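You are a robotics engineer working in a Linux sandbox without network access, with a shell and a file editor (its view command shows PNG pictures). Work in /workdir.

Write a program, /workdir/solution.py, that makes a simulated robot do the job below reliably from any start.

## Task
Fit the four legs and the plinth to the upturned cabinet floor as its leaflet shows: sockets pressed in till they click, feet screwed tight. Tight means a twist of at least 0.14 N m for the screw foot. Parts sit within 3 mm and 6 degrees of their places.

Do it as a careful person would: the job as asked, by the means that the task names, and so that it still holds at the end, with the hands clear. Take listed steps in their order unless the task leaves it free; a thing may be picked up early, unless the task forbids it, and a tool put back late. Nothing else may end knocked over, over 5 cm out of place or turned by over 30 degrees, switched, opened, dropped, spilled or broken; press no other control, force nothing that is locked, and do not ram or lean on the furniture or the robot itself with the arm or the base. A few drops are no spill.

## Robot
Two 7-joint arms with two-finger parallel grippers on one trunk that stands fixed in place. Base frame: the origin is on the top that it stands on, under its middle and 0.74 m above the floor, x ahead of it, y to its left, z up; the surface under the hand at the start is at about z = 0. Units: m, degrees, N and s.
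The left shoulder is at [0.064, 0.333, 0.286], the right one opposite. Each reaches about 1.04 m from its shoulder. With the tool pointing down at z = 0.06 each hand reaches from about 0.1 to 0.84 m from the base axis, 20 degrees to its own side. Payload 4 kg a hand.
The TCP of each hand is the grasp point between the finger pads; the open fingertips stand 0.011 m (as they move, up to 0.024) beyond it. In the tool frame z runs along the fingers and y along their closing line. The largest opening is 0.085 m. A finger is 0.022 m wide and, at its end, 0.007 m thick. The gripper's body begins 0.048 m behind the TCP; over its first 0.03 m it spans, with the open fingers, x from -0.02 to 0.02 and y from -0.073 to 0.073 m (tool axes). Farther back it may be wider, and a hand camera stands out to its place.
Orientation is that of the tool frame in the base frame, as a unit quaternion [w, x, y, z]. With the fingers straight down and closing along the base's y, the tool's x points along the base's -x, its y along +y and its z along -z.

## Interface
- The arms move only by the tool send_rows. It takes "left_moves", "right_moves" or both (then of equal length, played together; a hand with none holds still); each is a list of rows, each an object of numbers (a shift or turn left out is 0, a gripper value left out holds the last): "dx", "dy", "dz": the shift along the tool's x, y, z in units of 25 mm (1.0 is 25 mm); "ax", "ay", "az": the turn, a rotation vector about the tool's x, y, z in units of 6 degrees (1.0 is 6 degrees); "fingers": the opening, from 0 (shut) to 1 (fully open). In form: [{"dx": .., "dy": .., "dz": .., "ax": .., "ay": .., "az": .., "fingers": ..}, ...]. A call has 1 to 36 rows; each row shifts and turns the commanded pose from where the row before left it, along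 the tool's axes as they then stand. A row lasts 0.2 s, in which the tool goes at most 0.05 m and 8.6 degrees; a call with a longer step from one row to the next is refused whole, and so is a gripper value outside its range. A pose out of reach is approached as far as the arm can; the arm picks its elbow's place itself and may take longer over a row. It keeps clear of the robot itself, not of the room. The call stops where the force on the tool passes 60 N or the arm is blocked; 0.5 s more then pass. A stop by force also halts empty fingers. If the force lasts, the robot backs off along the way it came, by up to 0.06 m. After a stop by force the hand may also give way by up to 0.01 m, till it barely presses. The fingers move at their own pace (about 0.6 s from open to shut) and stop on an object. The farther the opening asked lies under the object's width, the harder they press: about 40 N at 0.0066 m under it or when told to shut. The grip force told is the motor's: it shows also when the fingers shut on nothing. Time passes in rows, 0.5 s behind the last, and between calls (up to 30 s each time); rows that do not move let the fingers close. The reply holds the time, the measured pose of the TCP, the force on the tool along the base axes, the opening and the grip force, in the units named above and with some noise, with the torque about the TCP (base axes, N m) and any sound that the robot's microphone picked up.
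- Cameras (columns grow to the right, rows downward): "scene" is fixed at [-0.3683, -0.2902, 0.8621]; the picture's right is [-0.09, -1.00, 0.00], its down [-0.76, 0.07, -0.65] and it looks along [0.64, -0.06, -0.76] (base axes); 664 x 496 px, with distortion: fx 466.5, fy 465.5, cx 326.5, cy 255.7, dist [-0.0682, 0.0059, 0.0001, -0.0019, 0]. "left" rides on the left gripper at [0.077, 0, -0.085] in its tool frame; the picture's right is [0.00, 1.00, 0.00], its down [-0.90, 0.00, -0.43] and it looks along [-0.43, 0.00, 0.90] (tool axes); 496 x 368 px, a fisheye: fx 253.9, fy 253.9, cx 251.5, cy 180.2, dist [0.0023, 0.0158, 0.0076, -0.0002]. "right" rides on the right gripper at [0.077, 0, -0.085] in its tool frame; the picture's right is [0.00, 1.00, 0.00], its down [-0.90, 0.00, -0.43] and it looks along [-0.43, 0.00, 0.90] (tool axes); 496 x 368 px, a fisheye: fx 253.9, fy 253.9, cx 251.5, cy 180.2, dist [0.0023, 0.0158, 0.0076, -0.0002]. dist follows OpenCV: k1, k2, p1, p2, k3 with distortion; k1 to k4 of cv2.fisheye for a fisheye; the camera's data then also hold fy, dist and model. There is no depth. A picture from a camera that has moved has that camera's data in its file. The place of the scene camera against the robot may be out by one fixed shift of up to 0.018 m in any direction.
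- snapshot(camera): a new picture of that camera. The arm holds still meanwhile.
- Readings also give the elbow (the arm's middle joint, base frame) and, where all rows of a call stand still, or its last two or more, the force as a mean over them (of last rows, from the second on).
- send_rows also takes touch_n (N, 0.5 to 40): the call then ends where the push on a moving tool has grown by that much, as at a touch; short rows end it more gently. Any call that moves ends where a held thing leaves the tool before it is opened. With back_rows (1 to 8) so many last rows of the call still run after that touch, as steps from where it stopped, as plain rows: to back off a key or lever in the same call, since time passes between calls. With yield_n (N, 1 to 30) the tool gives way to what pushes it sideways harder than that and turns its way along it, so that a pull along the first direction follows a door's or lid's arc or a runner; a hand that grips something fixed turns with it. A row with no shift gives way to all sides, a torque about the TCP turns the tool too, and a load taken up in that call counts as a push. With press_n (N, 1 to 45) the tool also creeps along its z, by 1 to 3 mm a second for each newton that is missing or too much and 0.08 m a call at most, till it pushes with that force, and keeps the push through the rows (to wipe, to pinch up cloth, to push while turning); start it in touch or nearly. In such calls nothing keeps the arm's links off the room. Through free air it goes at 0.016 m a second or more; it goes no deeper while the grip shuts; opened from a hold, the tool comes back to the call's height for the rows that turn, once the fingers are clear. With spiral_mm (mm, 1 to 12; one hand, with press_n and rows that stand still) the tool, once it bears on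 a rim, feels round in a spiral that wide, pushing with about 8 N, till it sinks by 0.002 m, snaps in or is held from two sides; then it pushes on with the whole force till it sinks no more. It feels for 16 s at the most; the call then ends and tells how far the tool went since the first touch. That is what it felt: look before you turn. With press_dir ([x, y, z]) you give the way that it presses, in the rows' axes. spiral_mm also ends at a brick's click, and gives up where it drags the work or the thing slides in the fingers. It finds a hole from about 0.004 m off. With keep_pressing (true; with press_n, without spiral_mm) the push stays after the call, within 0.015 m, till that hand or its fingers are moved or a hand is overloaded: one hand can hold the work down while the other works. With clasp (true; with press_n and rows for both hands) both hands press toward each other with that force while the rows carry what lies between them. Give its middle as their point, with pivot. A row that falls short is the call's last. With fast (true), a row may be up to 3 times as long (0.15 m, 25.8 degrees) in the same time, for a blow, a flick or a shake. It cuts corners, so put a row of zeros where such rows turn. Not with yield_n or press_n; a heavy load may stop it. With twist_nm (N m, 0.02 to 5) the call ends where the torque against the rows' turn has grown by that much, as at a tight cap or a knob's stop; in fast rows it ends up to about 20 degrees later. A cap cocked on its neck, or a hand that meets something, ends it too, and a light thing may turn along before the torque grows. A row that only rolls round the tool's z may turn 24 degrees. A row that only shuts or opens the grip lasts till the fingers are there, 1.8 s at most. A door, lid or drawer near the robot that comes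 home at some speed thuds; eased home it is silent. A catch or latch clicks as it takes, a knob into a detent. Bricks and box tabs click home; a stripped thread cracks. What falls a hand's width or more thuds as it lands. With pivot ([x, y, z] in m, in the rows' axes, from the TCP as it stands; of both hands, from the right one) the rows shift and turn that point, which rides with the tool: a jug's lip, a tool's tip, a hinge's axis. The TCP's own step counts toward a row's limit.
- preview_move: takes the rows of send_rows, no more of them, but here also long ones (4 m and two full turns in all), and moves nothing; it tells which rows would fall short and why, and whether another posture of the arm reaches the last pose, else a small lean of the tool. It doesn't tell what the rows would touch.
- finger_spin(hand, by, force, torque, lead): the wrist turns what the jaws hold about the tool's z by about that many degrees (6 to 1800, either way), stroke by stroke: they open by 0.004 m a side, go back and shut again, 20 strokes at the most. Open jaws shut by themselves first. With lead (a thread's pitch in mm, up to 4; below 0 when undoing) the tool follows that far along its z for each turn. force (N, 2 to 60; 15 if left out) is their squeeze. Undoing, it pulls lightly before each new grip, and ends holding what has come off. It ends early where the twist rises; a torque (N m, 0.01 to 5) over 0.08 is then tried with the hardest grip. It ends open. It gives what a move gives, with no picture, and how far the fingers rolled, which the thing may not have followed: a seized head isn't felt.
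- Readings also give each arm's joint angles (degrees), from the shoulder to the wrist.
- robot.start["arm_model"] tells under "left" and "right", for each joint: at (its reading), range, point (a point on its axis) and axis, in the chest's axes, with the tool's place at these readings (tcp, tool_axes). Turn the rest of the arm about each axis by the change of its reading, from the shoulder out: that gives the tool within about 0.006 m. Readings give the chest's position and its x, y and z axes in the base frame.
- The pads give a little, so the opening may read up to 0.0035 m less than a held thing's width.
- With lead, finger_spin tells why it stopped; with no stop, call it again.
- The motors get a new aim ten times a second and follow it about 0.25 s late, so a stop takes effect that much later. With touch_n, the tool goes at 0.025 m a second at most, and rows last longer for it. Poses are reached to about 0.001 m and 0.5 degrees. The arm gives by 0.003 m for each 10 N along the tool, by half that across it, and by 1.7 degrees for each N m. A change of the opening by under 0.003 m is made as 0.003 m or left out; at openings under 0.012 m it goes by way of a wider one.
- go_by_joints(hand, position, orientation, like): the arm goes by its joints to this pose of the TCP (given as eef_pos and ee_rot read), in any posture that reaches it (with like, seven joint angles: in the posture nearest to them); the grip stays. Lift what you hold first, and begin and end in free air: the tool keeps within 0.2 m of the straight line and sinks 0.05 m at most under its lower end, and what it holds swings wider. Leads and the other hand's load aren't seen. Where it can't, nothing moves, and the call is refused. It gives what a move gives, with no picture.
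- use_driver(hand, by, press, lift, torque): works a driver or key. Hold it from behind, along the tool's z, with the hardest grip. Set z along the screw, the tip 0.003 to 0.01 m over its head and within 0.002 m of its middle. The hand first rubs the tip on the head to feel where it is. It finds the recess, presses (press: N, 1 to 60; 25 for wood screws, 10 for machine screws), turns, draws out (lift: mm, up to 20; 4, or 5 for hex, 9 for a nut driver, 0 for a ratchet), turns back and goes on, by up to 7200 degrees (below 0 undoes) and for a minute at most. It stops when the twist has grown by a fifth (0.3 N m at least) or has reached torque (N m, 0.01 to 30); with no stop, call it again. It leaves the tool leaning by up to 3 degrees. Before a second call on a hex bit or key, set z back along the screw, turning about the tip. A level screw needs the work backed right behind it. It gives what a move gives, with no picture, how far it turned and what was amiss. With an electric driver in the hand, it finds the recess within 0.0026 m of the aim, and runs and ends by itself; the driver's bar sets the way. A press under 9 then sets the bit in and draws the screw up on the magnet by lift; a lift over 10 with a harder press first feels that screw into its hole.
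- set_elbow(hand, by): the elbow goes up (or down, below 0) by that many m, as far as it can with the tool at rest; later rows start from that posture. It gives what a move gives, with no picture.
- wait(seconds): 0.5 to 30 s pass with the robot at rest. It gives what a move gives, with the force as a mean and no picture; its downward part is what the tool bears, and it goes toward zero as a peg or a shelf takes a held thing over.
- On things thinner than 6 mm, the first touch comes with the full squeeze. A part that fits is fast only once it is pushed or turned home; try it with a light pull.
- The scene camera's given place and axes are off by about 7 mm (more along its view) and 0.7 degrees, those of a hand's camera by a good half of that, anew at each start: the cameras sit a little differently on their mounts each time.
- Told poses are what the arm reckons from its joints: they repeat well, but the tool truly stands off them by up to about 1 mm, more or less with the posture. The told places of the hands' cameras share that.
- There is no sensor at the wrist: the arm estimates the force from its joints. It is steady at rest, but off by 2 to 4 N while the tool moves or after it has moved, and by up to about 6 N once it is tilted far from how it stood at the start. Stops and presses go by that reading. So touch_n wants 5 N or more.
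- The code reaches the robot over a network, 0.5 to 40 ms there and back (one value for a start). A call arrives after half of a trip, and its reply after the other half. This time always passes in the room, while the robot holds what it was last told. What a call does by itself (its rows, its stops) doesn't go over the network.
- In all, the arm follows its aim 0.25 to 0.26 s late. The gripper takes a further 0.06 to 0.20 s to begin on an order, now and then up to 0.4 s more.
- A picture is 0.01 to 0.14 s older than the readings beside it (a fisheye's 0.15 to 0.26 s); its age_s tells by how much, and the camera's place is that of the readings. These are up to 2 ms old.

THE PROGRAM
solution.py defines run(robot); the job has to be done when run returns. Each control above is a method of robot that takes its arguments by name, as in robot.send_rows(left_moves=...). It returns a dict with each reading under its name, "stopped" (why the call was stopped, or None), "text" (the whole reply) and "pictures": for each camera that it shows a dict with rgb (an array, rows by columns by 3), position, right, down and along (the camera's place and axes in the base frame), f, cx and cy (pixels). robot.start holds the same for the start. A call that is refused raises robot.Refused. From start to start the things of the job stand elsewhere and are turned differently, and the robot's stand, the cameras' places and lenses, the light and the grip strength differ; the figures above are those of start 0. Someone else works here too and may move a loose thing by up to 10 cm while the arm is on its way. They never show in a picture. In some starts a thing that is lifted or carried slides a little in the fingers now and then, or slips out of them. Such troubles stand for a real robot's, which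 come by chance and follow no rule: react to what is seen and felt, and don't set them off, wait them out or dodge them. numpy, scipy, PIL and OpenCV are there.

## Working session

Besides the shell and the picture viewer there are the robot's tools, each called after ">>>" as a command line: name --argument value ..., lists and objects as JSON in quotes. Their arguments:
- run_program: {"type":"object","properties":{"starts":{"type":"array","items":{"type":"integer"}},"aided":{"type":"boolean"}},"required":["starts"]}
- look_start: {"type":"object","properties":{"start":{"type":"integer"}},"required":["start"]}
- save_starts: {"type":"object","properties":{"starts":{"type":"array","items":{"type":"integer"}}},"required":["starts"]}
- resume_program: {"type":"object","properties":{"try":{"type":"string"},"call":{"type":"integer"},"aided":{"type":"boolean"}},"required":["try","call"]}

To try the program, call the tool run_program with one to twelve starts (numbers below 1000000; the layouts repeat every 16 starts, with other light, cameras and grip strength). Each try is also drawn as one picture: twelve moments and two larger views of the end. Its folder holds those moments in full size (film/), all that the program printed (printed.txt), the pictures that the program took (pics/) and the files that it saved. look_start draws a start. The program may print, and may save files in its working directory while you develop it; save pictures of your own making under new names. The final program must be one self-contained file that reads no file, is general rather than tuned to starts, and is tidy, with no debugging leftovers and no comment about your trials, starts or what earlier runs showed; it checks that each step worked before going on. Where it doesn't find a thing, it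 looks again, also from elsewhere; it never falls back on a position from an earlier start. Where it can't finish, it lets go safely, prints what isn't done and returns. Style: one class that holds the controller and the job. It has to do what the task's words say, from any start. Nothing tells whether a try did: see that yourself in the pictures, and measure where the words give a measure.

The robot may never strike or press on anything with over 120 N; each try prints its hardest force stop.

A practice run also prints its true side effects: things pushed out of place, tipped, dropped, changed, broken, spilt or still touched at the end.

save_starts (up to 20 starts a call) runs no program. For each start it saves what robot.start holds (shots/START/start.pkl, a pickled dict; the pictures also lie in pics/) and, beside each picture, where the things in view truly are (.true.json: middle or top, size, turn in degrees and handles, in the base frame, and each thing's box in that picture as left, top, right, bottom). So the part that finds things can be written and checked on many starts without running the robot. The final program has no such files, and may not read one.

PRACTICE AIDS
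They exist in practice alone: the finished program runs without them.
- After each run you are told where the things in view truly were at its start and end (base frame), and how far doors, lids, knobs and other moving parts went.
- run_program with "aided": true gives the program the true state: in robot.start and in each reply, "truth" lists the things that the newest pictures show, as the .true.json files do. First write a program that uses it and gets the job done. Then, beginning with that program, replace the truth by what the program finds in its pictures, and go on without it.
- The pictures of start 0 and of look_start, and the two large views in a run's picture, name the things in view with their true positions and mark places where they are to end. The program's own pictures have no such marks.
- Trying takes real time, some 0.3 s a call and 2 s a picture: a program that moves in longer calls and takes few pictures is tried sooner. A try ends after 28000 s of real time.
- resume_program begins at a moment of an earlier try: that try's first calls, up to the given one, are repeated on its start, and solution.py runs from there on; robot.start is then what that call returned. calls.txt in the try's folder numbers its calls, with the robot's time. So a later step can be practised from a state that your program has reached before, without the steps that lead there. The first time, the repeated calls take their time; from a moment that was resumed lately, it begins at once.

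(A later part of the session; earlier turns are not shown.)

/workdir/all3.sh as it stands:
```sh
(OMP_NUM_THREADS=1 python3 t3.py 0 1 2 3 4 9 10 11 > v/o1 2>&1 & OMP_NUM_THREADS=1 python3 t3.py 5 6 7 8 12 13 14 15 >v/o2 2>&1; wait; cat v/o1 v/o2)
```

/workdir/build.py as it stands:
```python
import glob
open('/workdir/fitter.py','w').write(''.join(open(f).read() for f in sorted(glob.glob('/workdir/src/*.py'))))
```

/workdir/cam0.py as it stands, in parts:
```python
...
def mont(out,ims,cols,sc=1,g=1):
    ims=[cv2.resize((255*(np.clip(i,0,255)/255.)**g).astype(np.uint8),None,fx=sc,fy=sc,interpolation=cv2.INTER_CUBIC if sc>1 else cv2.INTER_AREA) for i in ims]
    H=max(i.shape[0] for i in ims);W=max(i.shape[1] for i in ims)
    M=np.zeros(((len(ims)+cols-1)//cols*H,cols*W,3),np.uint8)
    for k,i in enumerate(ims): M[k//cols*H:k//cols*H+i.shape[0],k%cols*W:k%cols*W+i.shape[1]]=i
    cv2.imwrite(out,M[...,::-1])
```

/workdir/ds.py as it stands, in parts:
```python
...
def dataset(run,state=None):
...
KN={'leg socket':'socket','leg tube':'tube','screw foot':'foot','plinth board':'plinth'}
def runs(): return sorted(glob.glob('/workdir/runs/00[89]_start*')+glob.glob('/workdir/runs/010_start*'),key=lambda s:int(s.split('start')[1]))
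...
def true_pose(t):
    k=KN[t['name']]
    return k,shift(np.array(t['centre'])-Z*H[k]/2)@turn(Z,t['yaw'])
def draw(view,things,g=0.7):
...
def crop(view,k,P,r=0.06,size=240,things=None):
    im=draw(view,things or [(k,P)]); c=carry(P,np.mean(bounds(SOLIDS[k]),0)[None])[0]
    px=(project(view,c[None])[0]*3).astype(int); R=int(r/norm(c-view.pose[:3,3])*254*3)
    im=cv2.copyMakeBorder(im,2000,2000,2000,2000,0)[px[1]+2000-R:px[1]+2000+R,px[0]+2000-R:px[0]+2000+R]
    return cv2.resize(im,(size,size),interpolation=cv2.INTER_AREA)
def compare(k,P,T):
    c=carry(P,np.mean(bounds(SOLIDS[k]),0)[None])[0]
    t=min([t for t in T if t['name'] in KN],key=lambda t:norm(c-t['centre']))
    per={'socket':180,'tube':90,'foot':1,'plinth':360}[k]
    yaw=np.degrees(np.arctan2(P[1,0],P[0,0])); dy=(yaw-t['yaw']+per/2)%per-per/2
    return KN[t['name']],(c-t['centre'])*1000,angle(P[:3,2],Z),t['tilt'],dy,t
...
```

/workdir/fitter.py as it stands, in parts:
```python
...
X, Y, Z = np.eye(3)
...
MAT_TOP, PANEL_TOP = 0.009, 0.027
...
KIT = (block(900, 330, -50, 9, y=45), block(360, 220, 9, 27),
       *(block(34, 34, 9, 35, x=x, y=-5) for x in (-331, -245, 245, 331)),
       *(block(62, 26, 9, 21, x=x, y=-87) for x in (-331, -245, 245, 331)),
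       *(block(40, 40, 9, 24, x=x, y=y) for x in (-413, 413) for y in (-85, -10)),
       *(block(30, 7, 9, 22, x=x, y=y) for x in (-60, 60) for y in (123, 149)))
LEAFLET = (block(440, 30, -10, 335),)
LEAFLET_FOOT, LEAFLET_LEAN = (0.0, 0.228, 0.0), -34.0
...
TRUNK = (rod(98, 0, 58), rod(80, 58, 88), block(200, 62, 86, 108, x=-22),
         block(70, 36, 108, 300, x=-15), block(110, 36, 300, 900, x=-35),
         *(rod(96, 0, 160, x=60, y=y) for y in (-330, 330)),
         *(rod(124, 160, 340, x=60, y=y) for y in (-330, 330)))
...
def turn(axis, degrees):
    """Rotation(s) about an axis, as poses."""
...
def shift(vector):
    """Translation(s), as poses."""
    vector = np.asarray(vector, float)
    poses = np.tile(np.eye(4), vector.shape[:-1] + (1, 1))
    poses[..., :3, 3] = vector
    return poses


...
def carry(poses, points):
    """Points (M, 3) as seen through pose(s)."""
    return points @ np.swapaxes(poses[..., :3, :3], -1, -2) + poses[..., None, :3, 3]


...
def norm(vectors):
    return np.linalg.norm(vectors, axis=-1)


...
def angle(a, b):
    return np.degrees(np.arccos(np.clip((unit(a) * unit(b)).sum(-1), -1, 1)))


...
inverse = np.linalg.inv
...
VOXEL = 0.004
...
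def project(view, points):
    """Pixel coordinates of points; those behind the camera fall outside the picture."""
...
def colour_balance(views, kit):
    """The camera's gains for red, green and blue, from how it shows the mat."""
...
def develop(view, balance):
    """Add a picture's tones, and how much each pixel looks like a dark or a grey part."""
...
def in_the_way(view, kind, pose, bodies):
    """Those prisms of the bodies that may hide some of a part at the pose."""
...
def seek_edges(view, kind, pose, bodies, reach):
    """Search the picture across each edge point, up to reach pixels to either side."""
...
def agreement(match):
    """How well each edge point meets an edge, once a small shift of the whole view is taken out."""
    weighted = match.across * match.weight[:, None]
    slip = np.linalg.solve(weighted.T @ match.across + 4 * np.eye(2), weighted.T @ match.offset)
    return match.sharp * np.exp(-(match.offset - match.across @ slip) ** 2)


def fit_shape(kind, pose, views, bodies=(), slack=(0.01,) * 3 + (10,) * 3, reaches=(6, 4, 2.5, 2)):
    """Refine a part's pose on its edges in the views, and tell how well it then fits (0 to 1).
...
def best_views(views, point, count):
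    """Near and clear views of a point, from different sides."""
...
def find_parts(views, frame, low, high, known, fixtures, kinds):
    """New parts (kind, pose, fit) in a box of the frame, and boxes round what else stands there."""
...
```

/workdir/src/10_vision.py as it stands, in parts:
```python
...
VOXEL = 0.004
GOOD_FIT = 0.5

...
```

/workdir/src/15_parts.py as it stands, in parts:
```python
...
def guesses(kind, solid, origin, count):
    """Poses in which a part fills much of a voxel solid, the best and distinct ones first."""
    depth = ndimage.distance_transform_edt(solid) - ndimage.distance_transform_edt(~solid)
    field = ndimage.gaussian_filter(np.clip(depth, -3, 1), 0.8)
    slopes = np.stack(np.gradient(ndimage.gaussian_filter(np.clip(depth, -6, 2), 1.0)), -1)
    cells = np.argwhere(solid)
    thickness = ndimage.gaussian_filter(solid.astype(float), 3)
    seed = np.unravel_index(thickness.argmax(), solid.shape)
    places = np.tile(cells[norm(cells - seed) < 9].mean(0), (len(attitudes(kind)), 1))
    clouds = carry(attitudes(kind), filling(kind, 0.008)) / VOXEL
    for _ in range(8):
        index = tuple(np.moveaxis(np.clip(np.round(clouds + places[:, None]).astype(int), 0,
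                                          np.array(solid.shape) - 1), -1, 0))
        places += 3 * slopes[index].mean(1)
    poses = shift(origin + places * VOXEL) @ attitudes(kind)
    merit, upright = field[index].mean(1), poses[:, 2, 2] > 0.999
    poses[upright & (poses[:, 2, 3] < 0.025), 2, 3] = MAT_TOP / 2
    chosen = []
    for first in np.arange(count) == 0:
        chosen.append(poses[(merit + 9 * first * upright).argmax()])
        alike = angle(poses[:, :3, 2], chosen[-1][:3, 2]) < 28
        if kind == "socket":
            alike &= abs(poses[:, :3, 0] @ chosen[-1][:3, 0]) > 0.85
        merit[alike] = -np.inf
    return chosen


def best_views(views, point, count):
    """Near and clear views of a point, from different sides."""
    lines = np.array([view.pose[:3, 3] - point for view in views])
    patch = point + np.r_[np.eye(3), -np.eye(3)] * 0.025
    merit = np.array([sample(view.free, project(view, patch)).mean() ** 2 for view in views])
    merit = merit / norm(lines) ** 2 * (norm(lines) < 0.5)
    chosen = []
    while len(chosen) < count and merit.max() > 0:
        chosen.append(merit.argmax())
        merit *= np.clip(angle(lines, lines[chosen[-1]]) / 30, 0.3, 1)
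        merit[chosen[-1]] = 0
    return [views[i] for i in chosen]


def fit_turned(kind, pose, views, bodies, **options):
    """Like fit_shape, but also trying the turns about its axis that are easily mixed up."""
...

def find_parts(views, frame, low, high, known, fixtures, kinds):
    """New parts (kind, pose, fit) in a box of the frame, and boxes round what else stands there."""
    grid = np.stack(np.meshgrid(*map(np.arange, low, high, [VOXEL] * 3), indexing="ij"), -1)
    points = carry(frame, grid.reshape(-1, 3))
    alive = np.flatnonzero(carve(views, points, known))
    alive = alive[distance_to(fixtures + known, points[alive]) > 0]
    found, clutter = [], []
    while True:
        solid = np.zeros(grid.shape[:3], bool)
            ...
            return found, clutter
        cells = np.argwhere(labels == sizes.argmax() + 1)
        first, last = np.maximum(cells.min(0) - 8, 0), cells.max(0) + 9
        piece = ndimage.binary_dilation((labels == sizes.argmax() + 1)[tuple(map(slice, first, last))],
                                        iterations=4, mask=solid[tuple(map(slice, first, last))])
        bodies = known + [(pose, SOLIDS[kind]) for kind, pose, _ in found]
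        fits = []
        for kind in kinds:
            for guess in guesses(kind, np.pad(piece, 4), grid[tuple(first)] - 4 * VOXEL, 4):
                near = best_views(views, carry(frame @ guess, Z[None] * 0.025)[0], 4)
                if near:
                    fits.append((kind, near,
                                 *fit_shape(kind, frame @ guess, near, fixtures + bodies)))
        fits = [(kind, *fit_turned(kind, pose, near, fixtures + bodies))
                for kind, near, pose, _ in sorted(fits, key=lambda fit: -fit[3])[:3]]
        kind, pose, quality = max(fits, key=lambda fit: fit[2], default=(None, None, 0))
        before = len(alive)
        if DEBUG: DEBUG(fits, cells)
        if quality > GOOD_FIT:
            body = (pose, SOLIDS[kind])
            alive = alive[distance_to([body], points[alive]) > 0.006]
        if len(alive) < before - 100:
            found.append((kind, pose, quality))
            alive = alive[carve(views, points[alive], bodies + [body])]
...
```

```bash
cd /workdir && python3 - <<'E'
import re
p='src/15_parts.py'; s=open(p).read()
s=s.replace("""    poses[upright & (poses[:, 2, 3] < 0.025), 2, 3] = MAT_TOP / 2
""","""    poses[upright & (poses[:, 2, 3] < 0.03), 2, 3] = MAT_TOP
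""")
open(p,'w').write(s)
E
python3 build.py; time sh all3.sh
```

```text
plinth q 0.38 [0.0013 0.1383 0.0847] [-1.    -0.007 -0.016] [ 0.016  0.012 -1.   ] 1.1
8_start0 10 found 4 clutter 14.4 s
   q [0.69 0.75 0.76 0.77 0.8  0.81 0.84 0.84 0.86 0.88]
   wrong [0.44, 0.46, 0.46, 0.48, 0.51, 0.54]
   clutter [0.118 0.198 0.069 0.041 0.    0.118]
   clutter [-0.026  0.202  0.057  0.037  0.     0.118]
   clutter [-0.382 -0.056  0.037  0.035  0.     0.066]
   clutter [ 0.43  -0.15   0.033  0.033  0.     0.058]
plinth q 0.22 [0.039  0.1374 0.0108] [ 1.     0.004 -0.002] [0.002 0.146 0.989] 1.1
9_start1 13 found 1 clutter 14.7 s
   tube   plinth q 0.53 [39.  77.  -3.7] tilt 99.1 0 yaw 3.8 [0.535, -0.229, 0.047] <<<
   socket socket q 0.54 [ 0.9 -0.7 -5.4] tilt 15.5 0 yaw 0.5 [0.516, -0.706, 0.019] <<<
   q [0.53 0.54 0.79 0.81 0.82 0.82 0.84 0.84 0.85 0.86 0.86 0.86 0.87]
   wrong [0.53, 0.53, 0.53, 0.54, 0.59, 0.59]
   clutter [0.116 0.198 0.071 0.041 0.    0.118]
plinth q 0.48 [0.0028 0.1402 0.0051] [ 1.     0.008 -0.009] [ 0.01 -0.02  1.  ] 1.0
9_start2 12 found 2 clutter 14.7 s
   socket socket q 0.61 [ 0.5 -0.9 -0.6] tilt 11.0 0 yaw 0.3 [0.556, -0.709, 0.019] <<<
   q [0.61 0.75 0.8  0.8  0.81 0.81 0.82 0.82 0.84 0.85 0.88 0.91]
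   wrong [0.47, 0.49, 0.5, 0.51, 0.51, 0.61]
plinth q 0.41 [0.0014 0.1383 0.0093] [ 1.     0.008 -0.019] [0.019 0.016 1.   ] 0.9
9_start3 12 found 2 clutter 13.2 s
   tube   plinth q 0.54 [37.1 78.  -5.4] tilt 96.4 0 yaw -8.3 [0.535, -0.229, 0.047] <<<
   q [0.54 0.69 0.71 0.73 0.73 0.75 0.75 0.75 0.76 0.78 0.81 0.82]
   wrong [0.46, 0.47, 0.47, 0.48, 0.52, 0.54]
plinth q 0.42 [-0.0004  0.1385  0.086 ] [-0.999 -0.005 -0.047] [ 0.047 -0.009 -0.999] 0.9
9_start4 11 found 6 clutter 16.3 s
   foot   foot   q 0.85 [ 0.3  1.7 -2.3] tilt 0.9 0 yaw 0.5 [0.03, -0.161, 0.024] <<<
   q [0.73 0.77 0.81 0.82 0.84 0.84 0.84 0.85 0.87 0.88 0.9 ]
   wrong [0.46, 0.47, 0.5, 0.5, 0.51, 0.53]
   clutter [0.116 0.198 0.067 0.041 0.    0.118]
   clutter [-0.314 -0.152  0.029  0.031  0.     0.05 ]
   clutter [-0.044  0.218  0.043  0.021  0.     0.102]
   clutter [-0.01   0.184  0.033  0.027  0.     0.118]
   clutter [ 0.54  -0.378  0.019  0.025  0.     0.118]
   clutter [ 0.354 -0.374  0.021  0.025  0.     0.118]
plinth q 0.37 [0.0018 0.1401 0.0872] [-0.999 -0.015 -0.037] [ 0.038 -0.044 -0.998] 0.9
0_start9 11 found 4 clutter 14.6 s
   q [0.71 0.73 0.78 0.79 0.8  0.8  0.82 0.82 0.85 0.85 0.87]
   wrong [0.41, 0.46, 0.47, 0.47, 0.49, 0.49]
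   clutter [0.116 0.198 0.071 0.041 0.    0.118]
   clutter [-0.026  0.206  0.057  0.033  0.     0.118]
   clutter [-0.226 -0.144  0.033  0.035  0.     0.054]
   clutter [ 0.38  -0.38   0.027  0.023  0.     0.118]
plinth q 0.37 [-0.0002  0.134   0.0162] [1.    0.001 0.002] [-0.002  0.13   0.992] 0.8
_start10 11 found 4 clutter 14.0 s
   q [0.74 0.79 0.81 0.81 0.82 0.83 0.84 0.85 0.86 0.87 0.89]
   wrong [0.41, 0.48, 0.5, 0.52, 0.53, 0.53]
   clutter [0.114 0.206 0.069 0.033 0.    0.118]
   clutter [-0.352 -0.14   0.031  0.031  0.     0.058]
   clutter [-0.034  0.21   0.049  0.029  0.     0.106]
   clutter [ 0.54  -0.382  0.015  0.021  0.     0.078]
plinth q 0.55 [-1.00e-04  1.38e-01  8.40e-03] [ 1.     0.005 -0.004] [ 0.004 -0.024  1.   ] 0.9
_start11 12 found 7 clutter 17.5 s
   socket socket q 0.55 [-0.   1.   1.2] tilt 11.9 24 yaw -1.4 [0.573, -0.705, 0.019] <<<
   q [0.55 0.74 0.78 0.8  0.8  0.81 0.81 0.82 0.84 0.86 0.86 0.89]
   wrong [0.43, 0.5, 0.52, 0.55, 0.57, 0.59]
plinth q 0.31 [0.0347 0.1925 0.0827] [-1.    -0.011  0.004] [-0.004  0.018 -1.   ] 0.9
8_start5 12 found 6 clutter 17.5 s
   q [0.65 0.72 0.72 0.73 0.74 0.74 0.74 0.75 0.77 0.78 0.82 0.85]
   wrong [0.37, 0.41, 0.42, 0.51, 0.51, 0.53]
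plinth q 0.53 [0.0004 0.1373 0.009 ] [ 1.     0.005 -0.002] [ 0.002 -0.016  1.   ] 1.0
9_start6 10 found 6 clutter 15.9 s
   q [0.8  0.82 0.83 0.83 0.84 0.85 0.85 0.86 0.89 0.89]
   wrong [0.32, 0.36, 0.47, 0.51, 0.53, 0.53]
   clutter [-0.398  0.094  0.033  0.033  0.     0.062]
   clutter [0.136 0.21  0.047 0.029 0.    0.102]
   clutter [-0.334 -0.122  0.033  0.029  0.     0.054]
   clutter [0.068 0.202 0.015 0.033 0.    0.114]
   clutter [0.136 0.222 0.035 0.017 0.    0.118]
   clutter [0.014 0.2   0.013 0.023 0.    0.118]
plinth q 0.21 [0.0156 0.154  0.079 ] [-1.    -0.031  0.002] [ 0.004 -0.167 -0.986] 1.0
9_start7 11 found 7 clutter 17.1 s
   q [0.72 0.77 0.8  0.81 0.82 0.82 0.82 0.84 0.84 0.84 0.86]
   wrong [0.38, 0.42, 0.44, 0.47, 0.51, 0.55]
   clutter [0.114 0.198 0.069 0.041 0.    0.118]
   clutter [ 0.526 -0.37   0.081  0.033  0.     0.094]
   clutter [-0.034  0.2    0.049  0.039  0.     0.118]
   clutter [-0.388 -0.008  0.031  0.027  0.     0.082]
   clutter [-0.404 -0.386  0.067  0.017  0.     0.038]
   clutter [ 0.34  -0.362  0.027  0.033  0.     0.118]
   clutter [ 0.368 -0.386  0.015  0.017  0.     0.046]
plinth q 0.40 [0.0012 0.1384 0.0847] [-0.999 -0.009 -0.032] [ 0.032  0.018 -0.999] 1.0
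9_start8 12 found 3 clutter 13.4 s
   q [0.81 0.81 0.81 0.81 0.83 0.84 0.85 0.86 0.86 0.87 0.88 0.9 ]
   wrong [0.45, 0.46, 0.48, 0.49, 0.5, 0.5]
plinth q 0.22 [0.0473 0.1482 0.0776] [-0.999 -0.048  0.011] [-0.007 -0.079 -0.997] 1.0
_start12 12 found 2 clutter 14.2 s
   q [0.67 0.71 0.76 0.77 0.77 0.78 0.79 0.8  0.81 0.81 0.84 0.84]
   wrong [0.45, 0.46, 0.47, 0.53, 0.58, 0.65]
plinth q 0.50 [0.0011 0.139  0.008 ] [ 1.     0.007 -0.016] [ 0.016 -0.008  1.   ] 1.0
_start13 11 found 10 clutter 19.9 s
   q [0.7  0.74 0.74 0.75 0.79 0.81 0.82 0.83 0.84 0.85 0.86]
   wrong [0.41, 0.46, 0.48, 0.48, 0.49, 0.49]
   clutter [-0.018  0.206  0.057  0.033  0.     0.118]
   clutter [ 0.188 -0.178  0.031  0.033  0.     0.054]
   clutter [ 0.312 -0.374  0.023  0.029  0.     0.094]
   clutter [ 0.114 -0.378  0.041  0.025  0.     0.118]
   clutter [0.072 0.198 0.015 0.029 0.    0.118]
   clutter [0.166 0.216 0.021 0.023 0.    0.102]
   clutter [ 0.388 -0.354  0.019  0.025  0.     0.118]
   clutter [ 0.516 -0.384  0.023  0.019  0.     0.066]
   clutter [ 0.37  -0.38   0.021  0.023  0.     0.118]
   clutter [0.11  0.224 0.029 0.015 0.    0.062]
plinth q 0.35 [0.0024 0.1414 0.095 ] [-1.    -0.009 -0.   ] [ 0.001 -0.084 -0.996] 1.0
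_start14 12 found 3 clutter 14.5 s
   q [0.66 0.68 0.7  0.72 0.74 0.75 0.78 0.79 0.79 0.83 0.83 0.85]
   wrong [0.39, 0.39, 0.43, 0.45, 0.46, 0.49]
plinth q 0.32 [0.0003 0.141  0.0882] [-0.999 -0.011 -0.042] [ 0.043 -0.061 -0.997] 0.7
_start15 11 found 4 clutter 13.7 s
   q [0.74 0.76 0.82 0.83 0.83 0.84 0.84 0.85 0.85 0.89 0.92]
   wrong [0.43, 0.46, 0.49, 0.5, 0.51, 0.66]
   clutter [0.114 0.198 0.069 0.041 0.    0.118]
   clutter [-0.032  0.198  0.051  0.041  0.     0.118]
   clutter [-0.326  0.126  0.033  0.033  0.     0.058]
   clutter [ 0.394 -0.368  0.021  0.031  0.     0.118]
real	2m8.808s
user	4m5.435s
sys	0m3.586s
```

```bash
cd /workdir && cat > t8.py <<'E'
from ds import *
import sys,time
from cam0 import mont
run=[r for r in runs() if r.split('start')[1]==sys.argv[1]][0]
f,V,T=dataset(run)
b=colour_balance(V,f.kit)
for v in V: develop(v,b)
fix=[(f.kit,KIT),(np.eye(4),TRUNK),(f.kit@shift(LEAFLET_FOOT)@turn(X,LEAFLET_LEAN),LEAFLET)]
u,v=map(float,sys.argv[2:4])
og=fitter.guesses
def g(kind,solid,origin,count):
    r=og(kind,solid,origin,count)
    for P in r:
        W=f.kit@P; near=best_views(V,carry(W,Z[None]*.025)[0],4)
        F,q=fit_shape(kind,W,near,fix)
        print(kind,'guess',P[:3,3].round(3),'tilt %.0f'%angle(P[:3,2],Z),'yaw %.0f'%np.degrees(np.arctan2(W[1,0],W[0,0])),'->',[np.round(x,1) for x in compare(kind,F,T)[1:5]],'q %.2f'%q)
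    return r
fitter.guesses=g
found,cl=find_parts(V,f.kit,(u-.06,v-.06,.002),(u+.06,v+.06,.115),[],fix,('socket',))
c=carry(f.kit,np.array([[u,v,.02]]))[0]
t=min([t for t in T if t['name'] in KN],key=lambda t:norm(c-t['centre'])); print(t)
k,P=true_pose(t); near=best_views(V,c,4)
F,q=fit_shape(k,P,near,fix); print(q,compare(k,F,T)[1:5])
mont('v/a.png',[crop(v,k,P) for v in near]+[crop(v,k,F) for v in near],4,1)
E
python3 t8.py 0 .43 -.15; python3 t8.py 0 -.382 -.056
```

```text
socket guess [ 0.426 -0.151  0.009] tilt 0 yaw 22 -> [array([-0.4,  0.2, -1. ]), np.float64(0.9), np.int64(0), np.float64(0.2)] q 0.76
socket guess [ 0.411 -0.144  0.006] tilt 45 yaw 21 -> [array([-1.3,  3.5, -0.9]), np.float64(32.7), np.int64(0), np.float64(1.6)] q 0.30
socket guess [ 0.416 -0.138  0.038] tilt 135 yaw 87 -> [array([-1.1,  3.6,  3.8]), np.float64(133.7), np.int64(0), np.float64(78.4)] q 0.22
socket guess [ 0.433 -0.13   0.017] tilt 75 yaw -63 -> [array([ 1.4,  3.5, -1.1]), np.float64(76.8), np.int64(0), np.float64(-81.3)] q 0.22
{'name': 'leg socket', 'centre': [0.614, -0.757, 0.019], 'size': [0.056, 0.05, 0.038], 'yaw': -161.0, 'tilt': 0, 'foot_top_z': [0.0, 0.038]}
0.7587447694703688 (array([-0.41838384,  0.17947572, -0.99979554]), np.float64(0.8692901573758808), 0, np.float64(0.22526072027258692))
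socket guess [-0.38  -0.055  0.009] tilt 0 yaw 22 -> [array([ 0.6, -0.7, -0.4]), np.float64(1.4), np.int64(4), np.float64(-87.1)] q 0.40
socket guess [-0.366 -0.067  0.02 ] tilt 60 yaw -175 -> [array([-0.7, -3.2, -2.1]), np.float64(62.3), np.int64(4), np.float64(89.0)] q 0.22
socket guess [-0.395 -0.067  0.02 ] tilt 60 yaw 85 -> [array([-1.3, -0.1, -4.8]), np.float64(63.5), np.int64(4), np.float64(-2.1)] q 0.28
socket guess [-0.396 -0.041  0.02 ] tilt 60 yaw 5 -> [array([ 1.1,  5.9, -3. ]), np.float64(68.8), np.int64(4), np.float64(84.8)] q 0.20
{'name': 'leg socket', 'centre': [0.109, -0.116, 0.031], 'size': [0.056, 0.05, 0.038], 'yaw': -85.0, 'tilt': 4, 'foot_top_z': [0.01, 0.053]}
0.7210724707522608 (array([ 0.09584543,  0.00150889, -0.20196553]), np.float64(4.085099921767122), 4, np.float64(0.34346672961838465))
```

```bash
cd /workdir && python3 - <<'E'
p='src/15_parts.py'; s=open(p).read()
old=s[s.index("    merit, upright = field[index]"):s.index("def best_views")]
new='''    merit, upright = field[index].mean(1), poses[:, 2, 2] > 0.999
    standing = poses[(merit + 9 * upright).argmax()].copy()
    standing[2, 3] = min(standing[2, 3], MAT_TOP) if standing[2, 3] < 0.025 else standing[2, 3]
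    chosen = list(standing @ turn(Z, [0, 45, 90, 135] if kind == "socket" else [0]))
    merit[angle(poses[:, :3, 2], Z) < 10] = -np.inf
    for _ in range(count):
        chosen.append(poses[merit.argmax()])
        alike = angle(poses[:, :3, 2], chosen[-1][:3, 2]) < 28
        if kind == "socket":
            alike &= abs(poses[:, :3, 0] @ chosen[-1][:3, 0]) > 0.85
        merit[alike] = -np.inf
    return chosen


'''
s=s.replace(old,new)
old=s[s.index("        fits = [(kind, *fit_turned(kind, pose, near, fixtures + bodies))"):s.index("        kind, pose, quality = max(fits")]
new='''        fits.sort(key=lambda fit: -fit[3])
        ranks = [fit[0] for fit in fits]
        fits = [(kind, *fit_turned(kind, pose, near, fixtures + bodies))
                for i, (kind, near, pose, _) in enumerate(fits) if i < 2 or ranks.index(kind) == i]
'''
s=s.replace(old,new)
open(p,'w').write(s)
p='src/10_vision.py'; s=open(p).read()
s=s.replace("GOOD_FIT = 0.5","GOOD_FIT = 0.6")
open(p,'w').write(s)
E
python3 build.py; sed -i 's/^    for c in cl if len(found)!=12 else \[\]: print.*/    for c in cl if len(found)!=12 else []:\n        if -.3<c[1][0].y<.17: print("   clutter",np.round(c[1][0][:6],3))/' t3.py; time sh all3.sh | grep -v plinth\ q
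```

```text
8_start0 12 found 2 clutter 19.4 s
   q [0.69 0.72 0.75 0.76 0.76 0.77 0.8  0.81 0.84 0.84 0.86 0.88]
   wrong [0.4, 0.44, 0.46, 0.48, 0.48, 0.51]
9_start1 12 found 2 clutter 18.3 s
   q [0.79 0.81 0.82 0.82 0.83 0.84 0.84 0.85 0.86 0.86 0.86 0.87]
   wrong [0.37, 0.46, 0.47, 0.51, 0.53, 0.59]
9_start2 12 found 2 clutter 17.4 s
   q [0.75 0.8  0.8  0.81 0.81 0.82 0.82 0.84 0.85 0.85 0.88 0.91]
   wrong [0.33, 0.38, 0.49, 0.5, 0.51, 0.51]
9_start3 12 found 2 clutter 17.7 s
   q [0.71 0.71 0.73 0.73 0.75 0.75 0.75 0.76 0.77 0.79 0.81 0.81]
   wrong [0.46, 0.46, 0.47, 0.47, 0.52, 0.54]
9_start4 12 found 5 clutter 18.4 s
   socket socket q 0.82 [-0.   0.8 -2.5] tilt 0.6 0 yaw 0.3 [0.09, -0.233, 0.019] <<<
   foot   foot   q 0.85 [ 0.3  1.7 -2.4] tilt 0.9 0 yaw 0.2 [0.03, -0.161, 0.024] <<<
   q [0.73 0.77 0.81 0.82 0.82 0.83 0.84 0.84 0.85 0.87 0.88 0.9 ]
   wrong [0.42, 0.44, 0.5, 0.5, 0.51, 0.53]
0_start9 12 found 3 clutter 17.6 s
   q [0.71 0.73 0.73 0.78 0.79 0.8  0.8  0.82 0.82 0.85 0.85 0.87]
   wrong [0.33, 0.41, 0.46, 0.47, 0.49, 0.49]
_start10 12 found 3 clutter 17.7 s
   q [0.74 0.79 0.81 0.81 0.81 0.82 0.83 0.84 0.85 0.86 0.88 0.89]
   wrong [0.36, 0.37, 0.48, 0.5, 0.52, 0.53]
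_start11 12 found 7 clutter 22.8 s
   q [0.74 0.78 0.8  0.8  0.81 0.81 0.81 0.82 0.84 0.86 0.86 0.89]
   wrong [0.39, 0.4, 0.43, 0.5, 0.52, 0.57]
8_start5 12 found 6 clutter 22.3 s
   q [0.72 0.73 0.74 0.74 0.74 0.74 0.75 0.78 0.78 0.79 0.82 0.85]
   wrong [0.33, 0.35, 0.36, 0.41, 0.51, 0.51]
9_start6 12 found 4 clutter 19.5 s
   q [0.75 0.8  0.83 0.83 0.83 0.83 0.84 0.86 0.86 0.86 0.89 0.89]
   wrong [0.3, 0.31, 0.32, 0.35, 0.47, 0.53]
9_start7 11 found 7 clutter 21.8 s
   q [0.72 0.75 0.77 0.8  0.82 0.82 0.83 0.84 0.84 0.84 0.86]
   wrong [0.35, 0.38, 0.41, 0.42, 0.44, 0.47]
   clutter [-0.388 -0.008  0.031  0.027  0.     0.082]
9_start8 12 found 3 clutter 17.5 s
   q [0.81 0.81 0.81 0.81 0.83 0.84 0.85 0.86 0.86 0.87 0.88 0.9 ]
   wrong [0.35, 0.37, 0.46, 0.48, 0.5, 0.54]
_start12 12 found 2 clutter 16.1 s
   q [0.67 0.71 0.76 0.76 0.77 0.77 0.79 0.79 0.8  0.81 0.84 0.84]
   wrong [0.35, 0.42, 0.45, 0.46, 0.47, 0.53]
_start13 12 found 9 clutter 23.5 s
   q [0.7  0.73 0.74 0.75 0.79 0.81 0.81 0.82 0.83 0.84 0.85 0.86]
   wrong [0.37, 0.39, 0.41, 0.46, 0.49, 0.49]
_start14 12 found 3 clutter 19.1 s
   q [0.66 0.68 0.7  0.72 0.74 0.75 0.78 0.79 0.79 0.83 0.84 0.85]
   wrong [0.37, 0.39, 0.39, 0.45, 0.46, 0.49]
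_start15 12 found 3 clutter 18.8 s
   q [0.74 0.76 0.83 0.83 0.83 0.84 0.84 0.85 0.85 0.87 0.89 0.92]
   wrong [0.35, 0.37, 0.46, 0.46, 0.5, 0.51]
real	2m40.978s
user	5m7.281s
sys	0m3.461s
```

```bash
cd /workdir && sed -i "s/fix,('socket',))/fix,(sys.argv[4],))/" t8.py && python3 t8.py 7 -.388 -.008 foot
```

```text
foot guess [-0.387 -0.007  0.005] tilt 0 yaw -45 -> [array([-8.6,  7.6, -4.6]), np.float64(4.3), np.int64(43), np.float64(-0.1)] q 0.37
foot guess [-0.398 -0.007  0.078] tilt 165 yaw 135 -> [array([-10.9,  11.9,  25.6]), np.float64(160.2), np.int64(43), np.float64(0.1)] q 0.28
foot guess [-0.393  0.011  0.074] tilt 150 yaw 63 -> [array([-4.8, 13.2, 27.7]), np.float64(160.1), np.int64(43), np.float64(-0.1)] q 0.24
foot guess [-0.394 -0.026  0.074] tilt 150 yaw -153 -> [array([-12.6,   5.4,  24.8]), np.float64(160.0), np.int64(43), np.float64(-0.3)] q 0.21
foot guess [-0.42  -0.007  0.026] tilt 60 yaw -45 -> [array([-16.1,  17.1,   1.3]), np.float64(53.9), np.int64(43), np.float64(-0.1)] q 0.23
{'name': 'screw foot', 'centre': [0.144, -0.086, 0.031], 'size': [0.054, 0.054, 0.047], 'yaw': 178.0, 'tilt': 43, 'foot_top_z': [-0.011, 0.074]}
0.17909336267827858 (array([-1.72855691,  2.01837393, -1.09102271]), np.float64(2.7348168728135502), 43, np.float64(-0.07049329567604445))
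```

View /workdir/v/a.png

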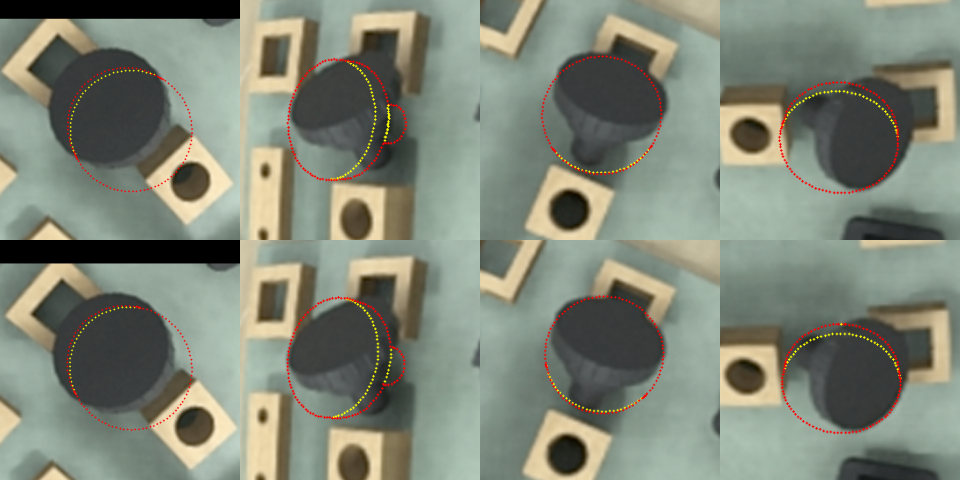

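```bash
cd /workdir && python3 - <<'E'
p='src/15_parts.py'; s=open(p).read()
s=s.replace("def find_parts(views, frame, low, high, known, fixtures, kinds):","def find_parts(views, frame, low, high, known, fixtures, kinds, tries=4):")
s=s.replace("grid[tuple(first)] - 4 * VOXEL, 4):","grid[tuple(first)] - 4 * VOXEL, tries):")
open(p,'w').write(s)
E
python3 build.py; sed -i "s/fix,(sys.argv\[4\],))/fix,(sys.argv[4],),14); print([(k,q,compare(k,P,T)[1:4]) for k,P,q in found])/" t8.py && python3 t8.py 7 -.388 -.008 foot
cat > t9.py <<'E'
from ds import *
import sys,time
from cam0 import mont
run=[r for r in runs() if r.split('start')[1]==sys.argv[1]][0]
f,V,T=dataset(run)
b=colour_balance(V,f.kit)
for v in V: develop(v,b)
t=[t for t in T if t['name']=='plinth board'][0]; print(t)
P=f.kit@shift([0,.136,.009])@turn(Z,180)
near=best_views(V,P[:3,3],6)
mont('v/a.png',[draw(v,[('plinth',P)]) for v in near],2,0.55)
E
python3 t9.py 1
```

```text
foot guess [-0.387 -0.007  0.005] tilt 0 yaw -45 -> [array([-8.6,  7.6, -4.6]), np.float64(4.3), np.int64(43), np.float64(-0.1)] q 0.37
foot guess [-0.398 -0.007  0.078] tilt 165 yaw 135 -> [array([-10.9,  11.9,  25.6]), np.float64(160.2), np.int64(43), np.float64(0.1)] q 0.28
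foot guess [-0.393  0.011  0.074] tilt 150 yaw 63 -> [array([-4.8, 13.2, 27.7]), np.float64(160.1), np.int64(43), np.float64(-0.1)] q 0.24
foot guess [-0.394 -0.026  0.074] tilt 150 yaw -153 -> [array([-12.6,   5.4,  24.8]), np.float64(160.0), np.int64(43), np.float64(-0.3)] q 0.21
foot guess [-0.42  -0.007  0.026] tilt 60 yaw -45 -> [array([-16.1,  17.1,   1.3]), np.float64(53.9), np.int64(43), np.float64(-0.1)] q 0.23
foot guess [-0.41  -0.035  0.043] tilt 90 yaw 7 -> [array([-20. ,   3.5,  12.1]), np.float64(97.1), np.int64(43), np.float64(0.2)] q 0.14
foot guess [-0.412  0.014  0.025] tilt 60 yaw -85 -> [array([-9.8, 18.5,  4.7]), np.float64(50.5), np.int64(43), np.float64(0.0)] q 0.19
foot guess [-0.362 -0.001  0.017] tilt 45 yaw 147 -> [array([ 0.5,  0.1, -0.2]), np.float64(42.8), np.int64(43), np.float64(0.2)] q 0.71
foot guess [-0.35  -0.012  0.044] tilt 90 yaw 127 -> [array([ 1.6, -5.5, 15.6]), np.float64(90.9), np.int64(43), np.float64(-0.4)] q 0.16
foot guess [-0.423 -0.018  0.041] tilt 90 yaw -27 -> [array([-20.8,  13.6,  13.4]), np.float64(94.8), np.int64(43), np.float64(-0.3)] q 0.16
foot guess [-0.382  0.024  0.06 ] tilt 120 yaw 35 -> [array([-0.1, 13.8, 23.2]), np.float64(133.9), np.int64(43), np.float64(0.2)] q 0.18
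foot guess [-0.403 -0.035  0.024] tilt 60 yaw 15 -> [array([-16.8,   4.6,   2.5]), np.float64(51.0), np.int64(43), np.float64(0.2)] q 0.16
foot guess [-0.411 -0.028  0.06 ] tilt 120 yaw 175 -> [array([-18.6,   8.1,  18. ]), np.float64(129.2), np.int64(43), np.float64(0.5)] q 0.19
foot guess [-0.38  -0.041  0.043] tilt 90 yaw 58 -> [array([-14.2,  -0.2,  13.6]), np.float64(91.3), np.int64(43), np.float64(0.2)] q 0.12
foot guess [-0.375 -0.03   0.016] tilt 45 yaw 75 -> [array([-9.9, -0.3,  1.6]), np.float64(34.4), np.int64(43), np.float64(-0.5)] q 0.31
[('foot', np.float64(0.7112005785340422), (array([ 0.51282448,  0.03899643, -0.18169296]), np.float64(42.84077656472124), 43))]
{'name': 'screw foot', 'centre': [0.144, -0.086, 0.031], 'size': [0.054, 0.054, 0.047], 'yaw': 178.0, 'tilt': 43, 'foot_top_z': [-0.011, 0.074]}
0.17909336267827858 (array([-1.72855691,  2.01837393, -1.09102271]), np.float64(2.7348168728135502), 43, np.float64(-0.07049329567604445))
{'name': 'plinth board', 'centre': [0.535, -0.229, 0.047], 'size': [0.36, 0.072, 0.075], 'yaw': -45.0, 'tilt': 0, 'foot_top_z': [0.009, 0.084]}
```

View /workdir/v/a.png

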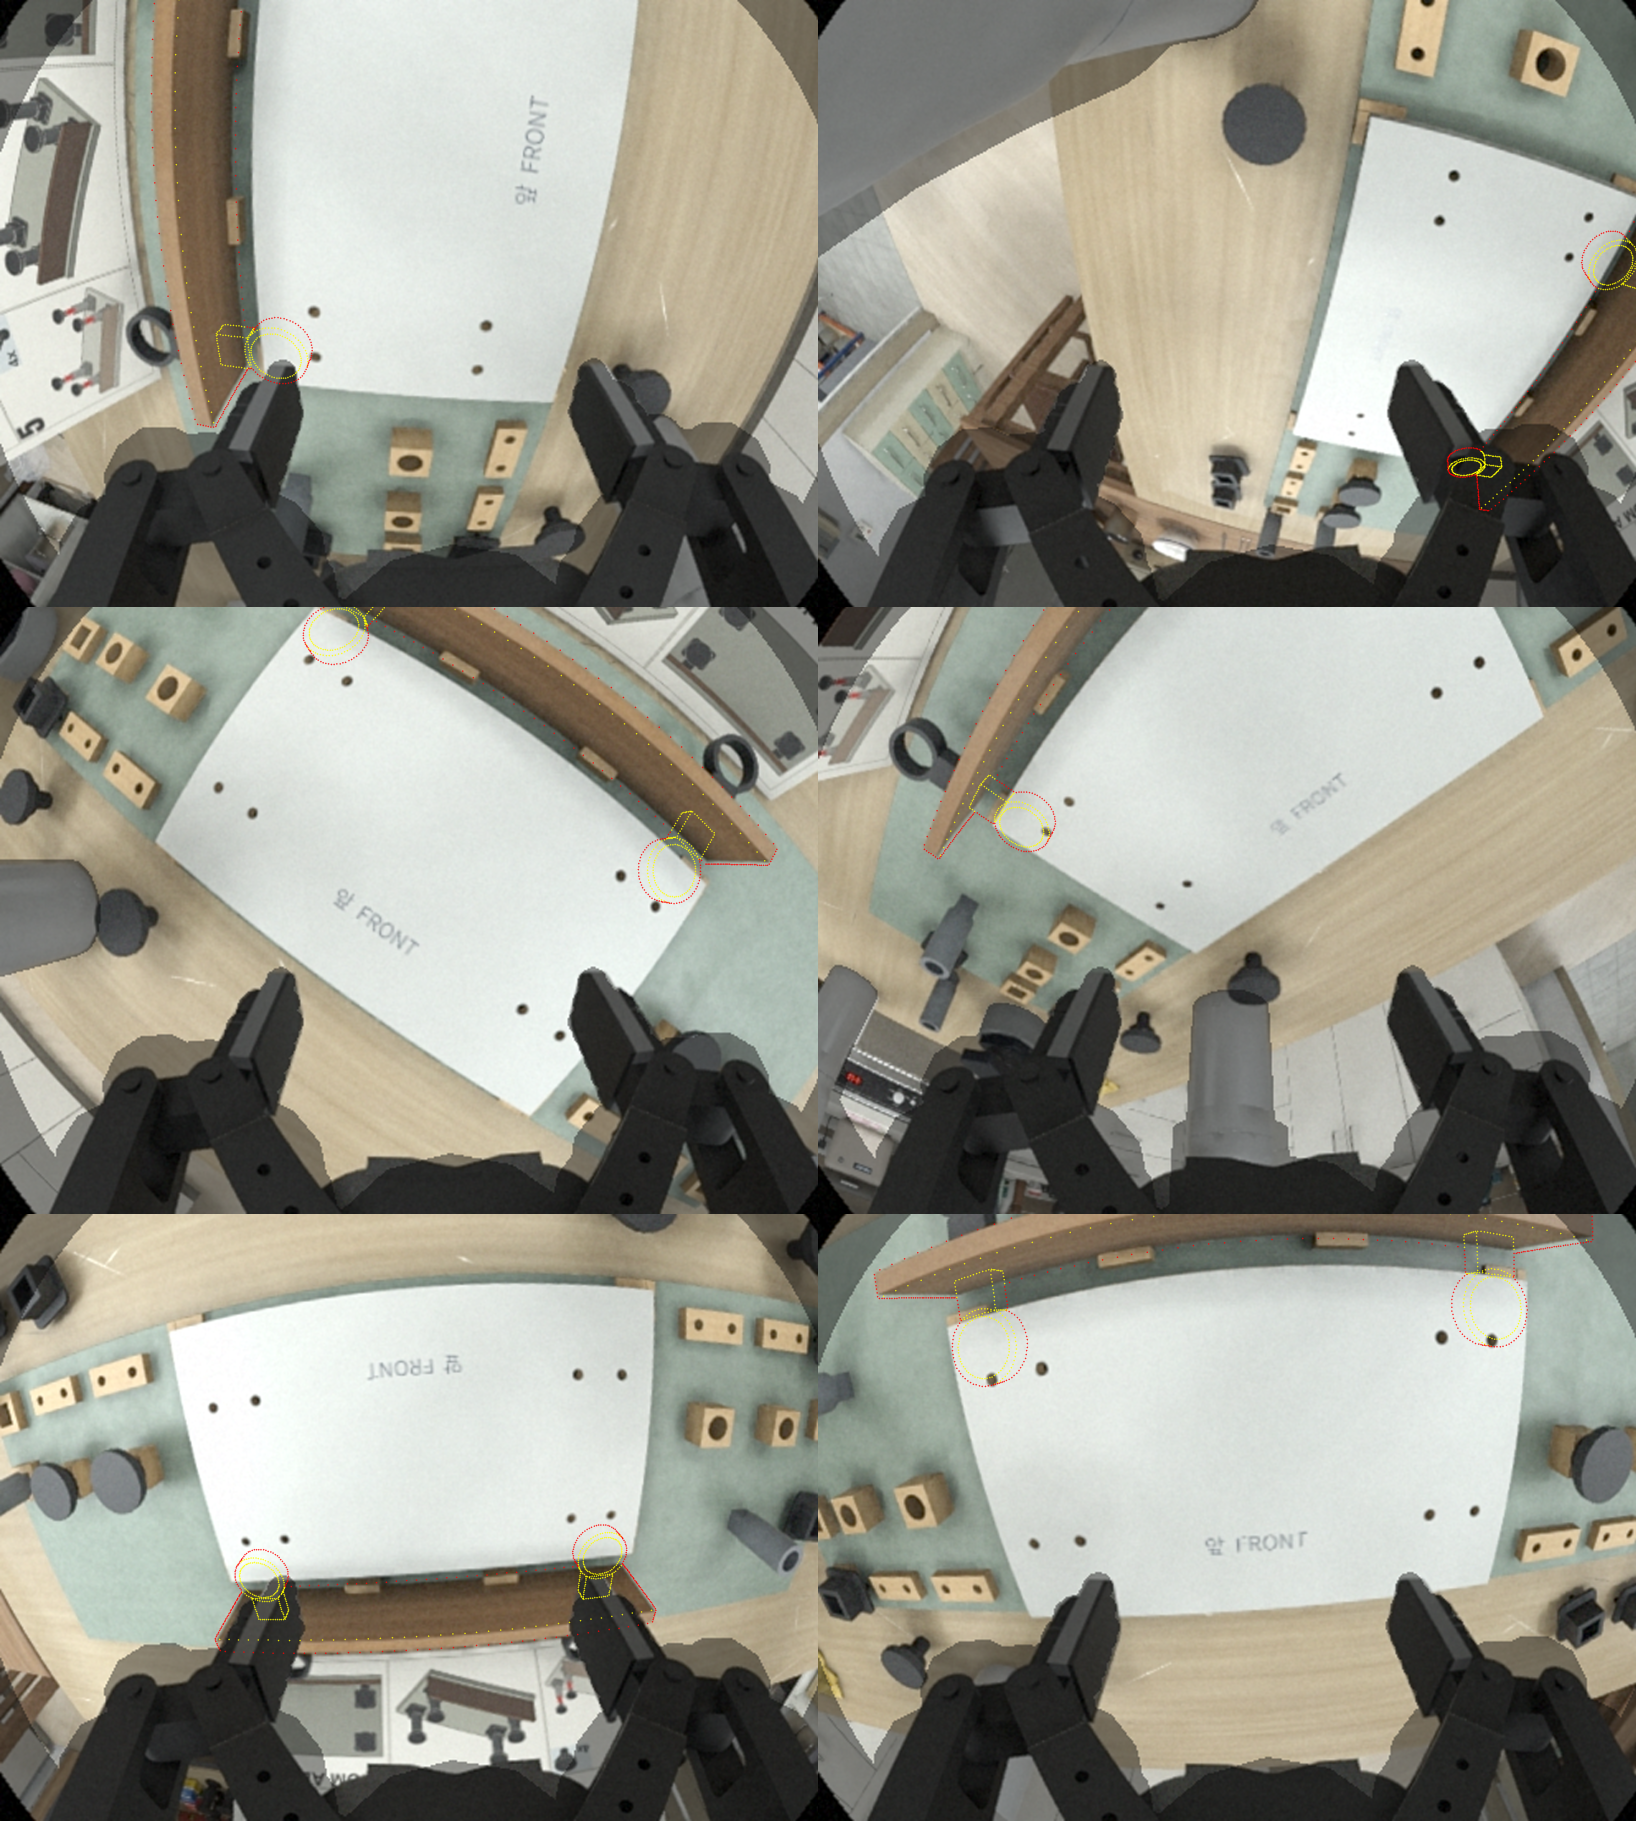

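```bash
cd /workdir && cat > t9.py <<'E'
from ds import *
import sys,time
from cam0 import mont
for run in runs():
    if run.split('start')[1] not in sys.argv[1:]: continue
    f,V,T=dataset(run)
    b=colour_balance(V,f.kit)
    for v in V: develop(v,b)
    t=[t for t in T if t['name']=='plinth board'][0]
    R_=turn(Z,t['yaw']); P=shift([*t['centre'][:2],.009])@R_@shift([0,-.0295,0])
    print((inverse(f.kit)@P)[:3,3].round(4),t['yaw'])
    fix=[(f.kit,KIT)]
    near=[v for e in (-.135,.135) for v in best_views(V,carry(P,np.array([[e,.03,.05]]))[0],3)]
    for name,G in (('true',P),('flip',P@turn(Z,180)),('u+20',P@shift([.02,0,0])),('u+40',P@shift([.04,0,0]))):
        F,q=fit_shape('plinth',G,near,fix,slack=(.02,.01,.001,1,.5,3),reaches=(14,9,6,4,2.5,2)); K=inverse(G)@F
        print('  ',name,'q %.2f'%q,(K[:3,3]*1000).round(1),Rotation.from_matrix(K[:3,:3]).as_rotvec(degrees=True).round(1))
        if name=='true': B=F
ims=[]
for v in near:
    m=seek_edges(v,'plinth',B,in_the_way(v,'plinth',B,fix),2); a=agreement(m)
    im=draw(v,[])
    for p,aa in zip(project(v,carry(B,m.points)),a): cv2.circle(im,tuple(int(x) for x in np.round((p+.5)*3-.5)),2,(int(255*(1-aa)),int(255*aa),0),-1)
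    ims.append(im)
mont('v/a.png',ims,2,0.55)
E
python3 t9.py 5 7 12 1
```

```text
[0.     0.1369 0.0094] -45.0
   true q 0.57 [-0.1  1.9 -1.2] [1.8 0.1 0.1]
   flip q 0.24 [-0.1 -1.7 -0.7] [-0.2 -0.1  0.1]
   u+20 q 0.31 [-11.5   0.3  -3.7] [-0.9 -0.4  0.1]
   u+40 q 0.19 [-3.1  2.  -1.4] [2.  0.1 0.1]
[-0.0031  0.1904  0.0092] 135.0
   true q 0.58 [ 0.3 -1.8  0.2] [ 0.  -0.   0.6]
   flip q 0.32 [-0.5  2.4 -1.2] [0.5 0.2 0.5]
   u+20 q 0.28 [-9.4 -0.5  2.2] [-1.2 -0.8  0.8]
   u+40 q 0.16 [ 2.6 -2.  -0.5] [-1.5 -0.7  1.5]
[0.0008 0.1372 0.0093] -45.0
   true q 0.55 [-0.8  1.5 -1.3] [1.7 0.3 0.4]
   flip q 0.20 [ 0.1 -1.4 -3.2] [0.  0.1 0.6]
   u+20 q 0.20 [-5.5  0.3 -1.1] [0.9 0.5 0.8]
   u+40 q 0.16 [-3.6  1.4 -1.4] [1.2 0.1 0.1]
[0.0248 0.1367 0.0093] -45.0
   true q 0.53 [-0.6  2.  -1. ] [1.7 0.2 0.1]
   flip q 0.19 [ 0.2 -2.1 -1.6] [-0.5 -0.3  0.3]
   u+20 q 0.29 [-9.3  4.8 -6.2] [1.2 2.6 1.9]
   u+40 q 0.18 [  2.  -14.5   4.5] [-9.3 -0.8 -0.5]
```

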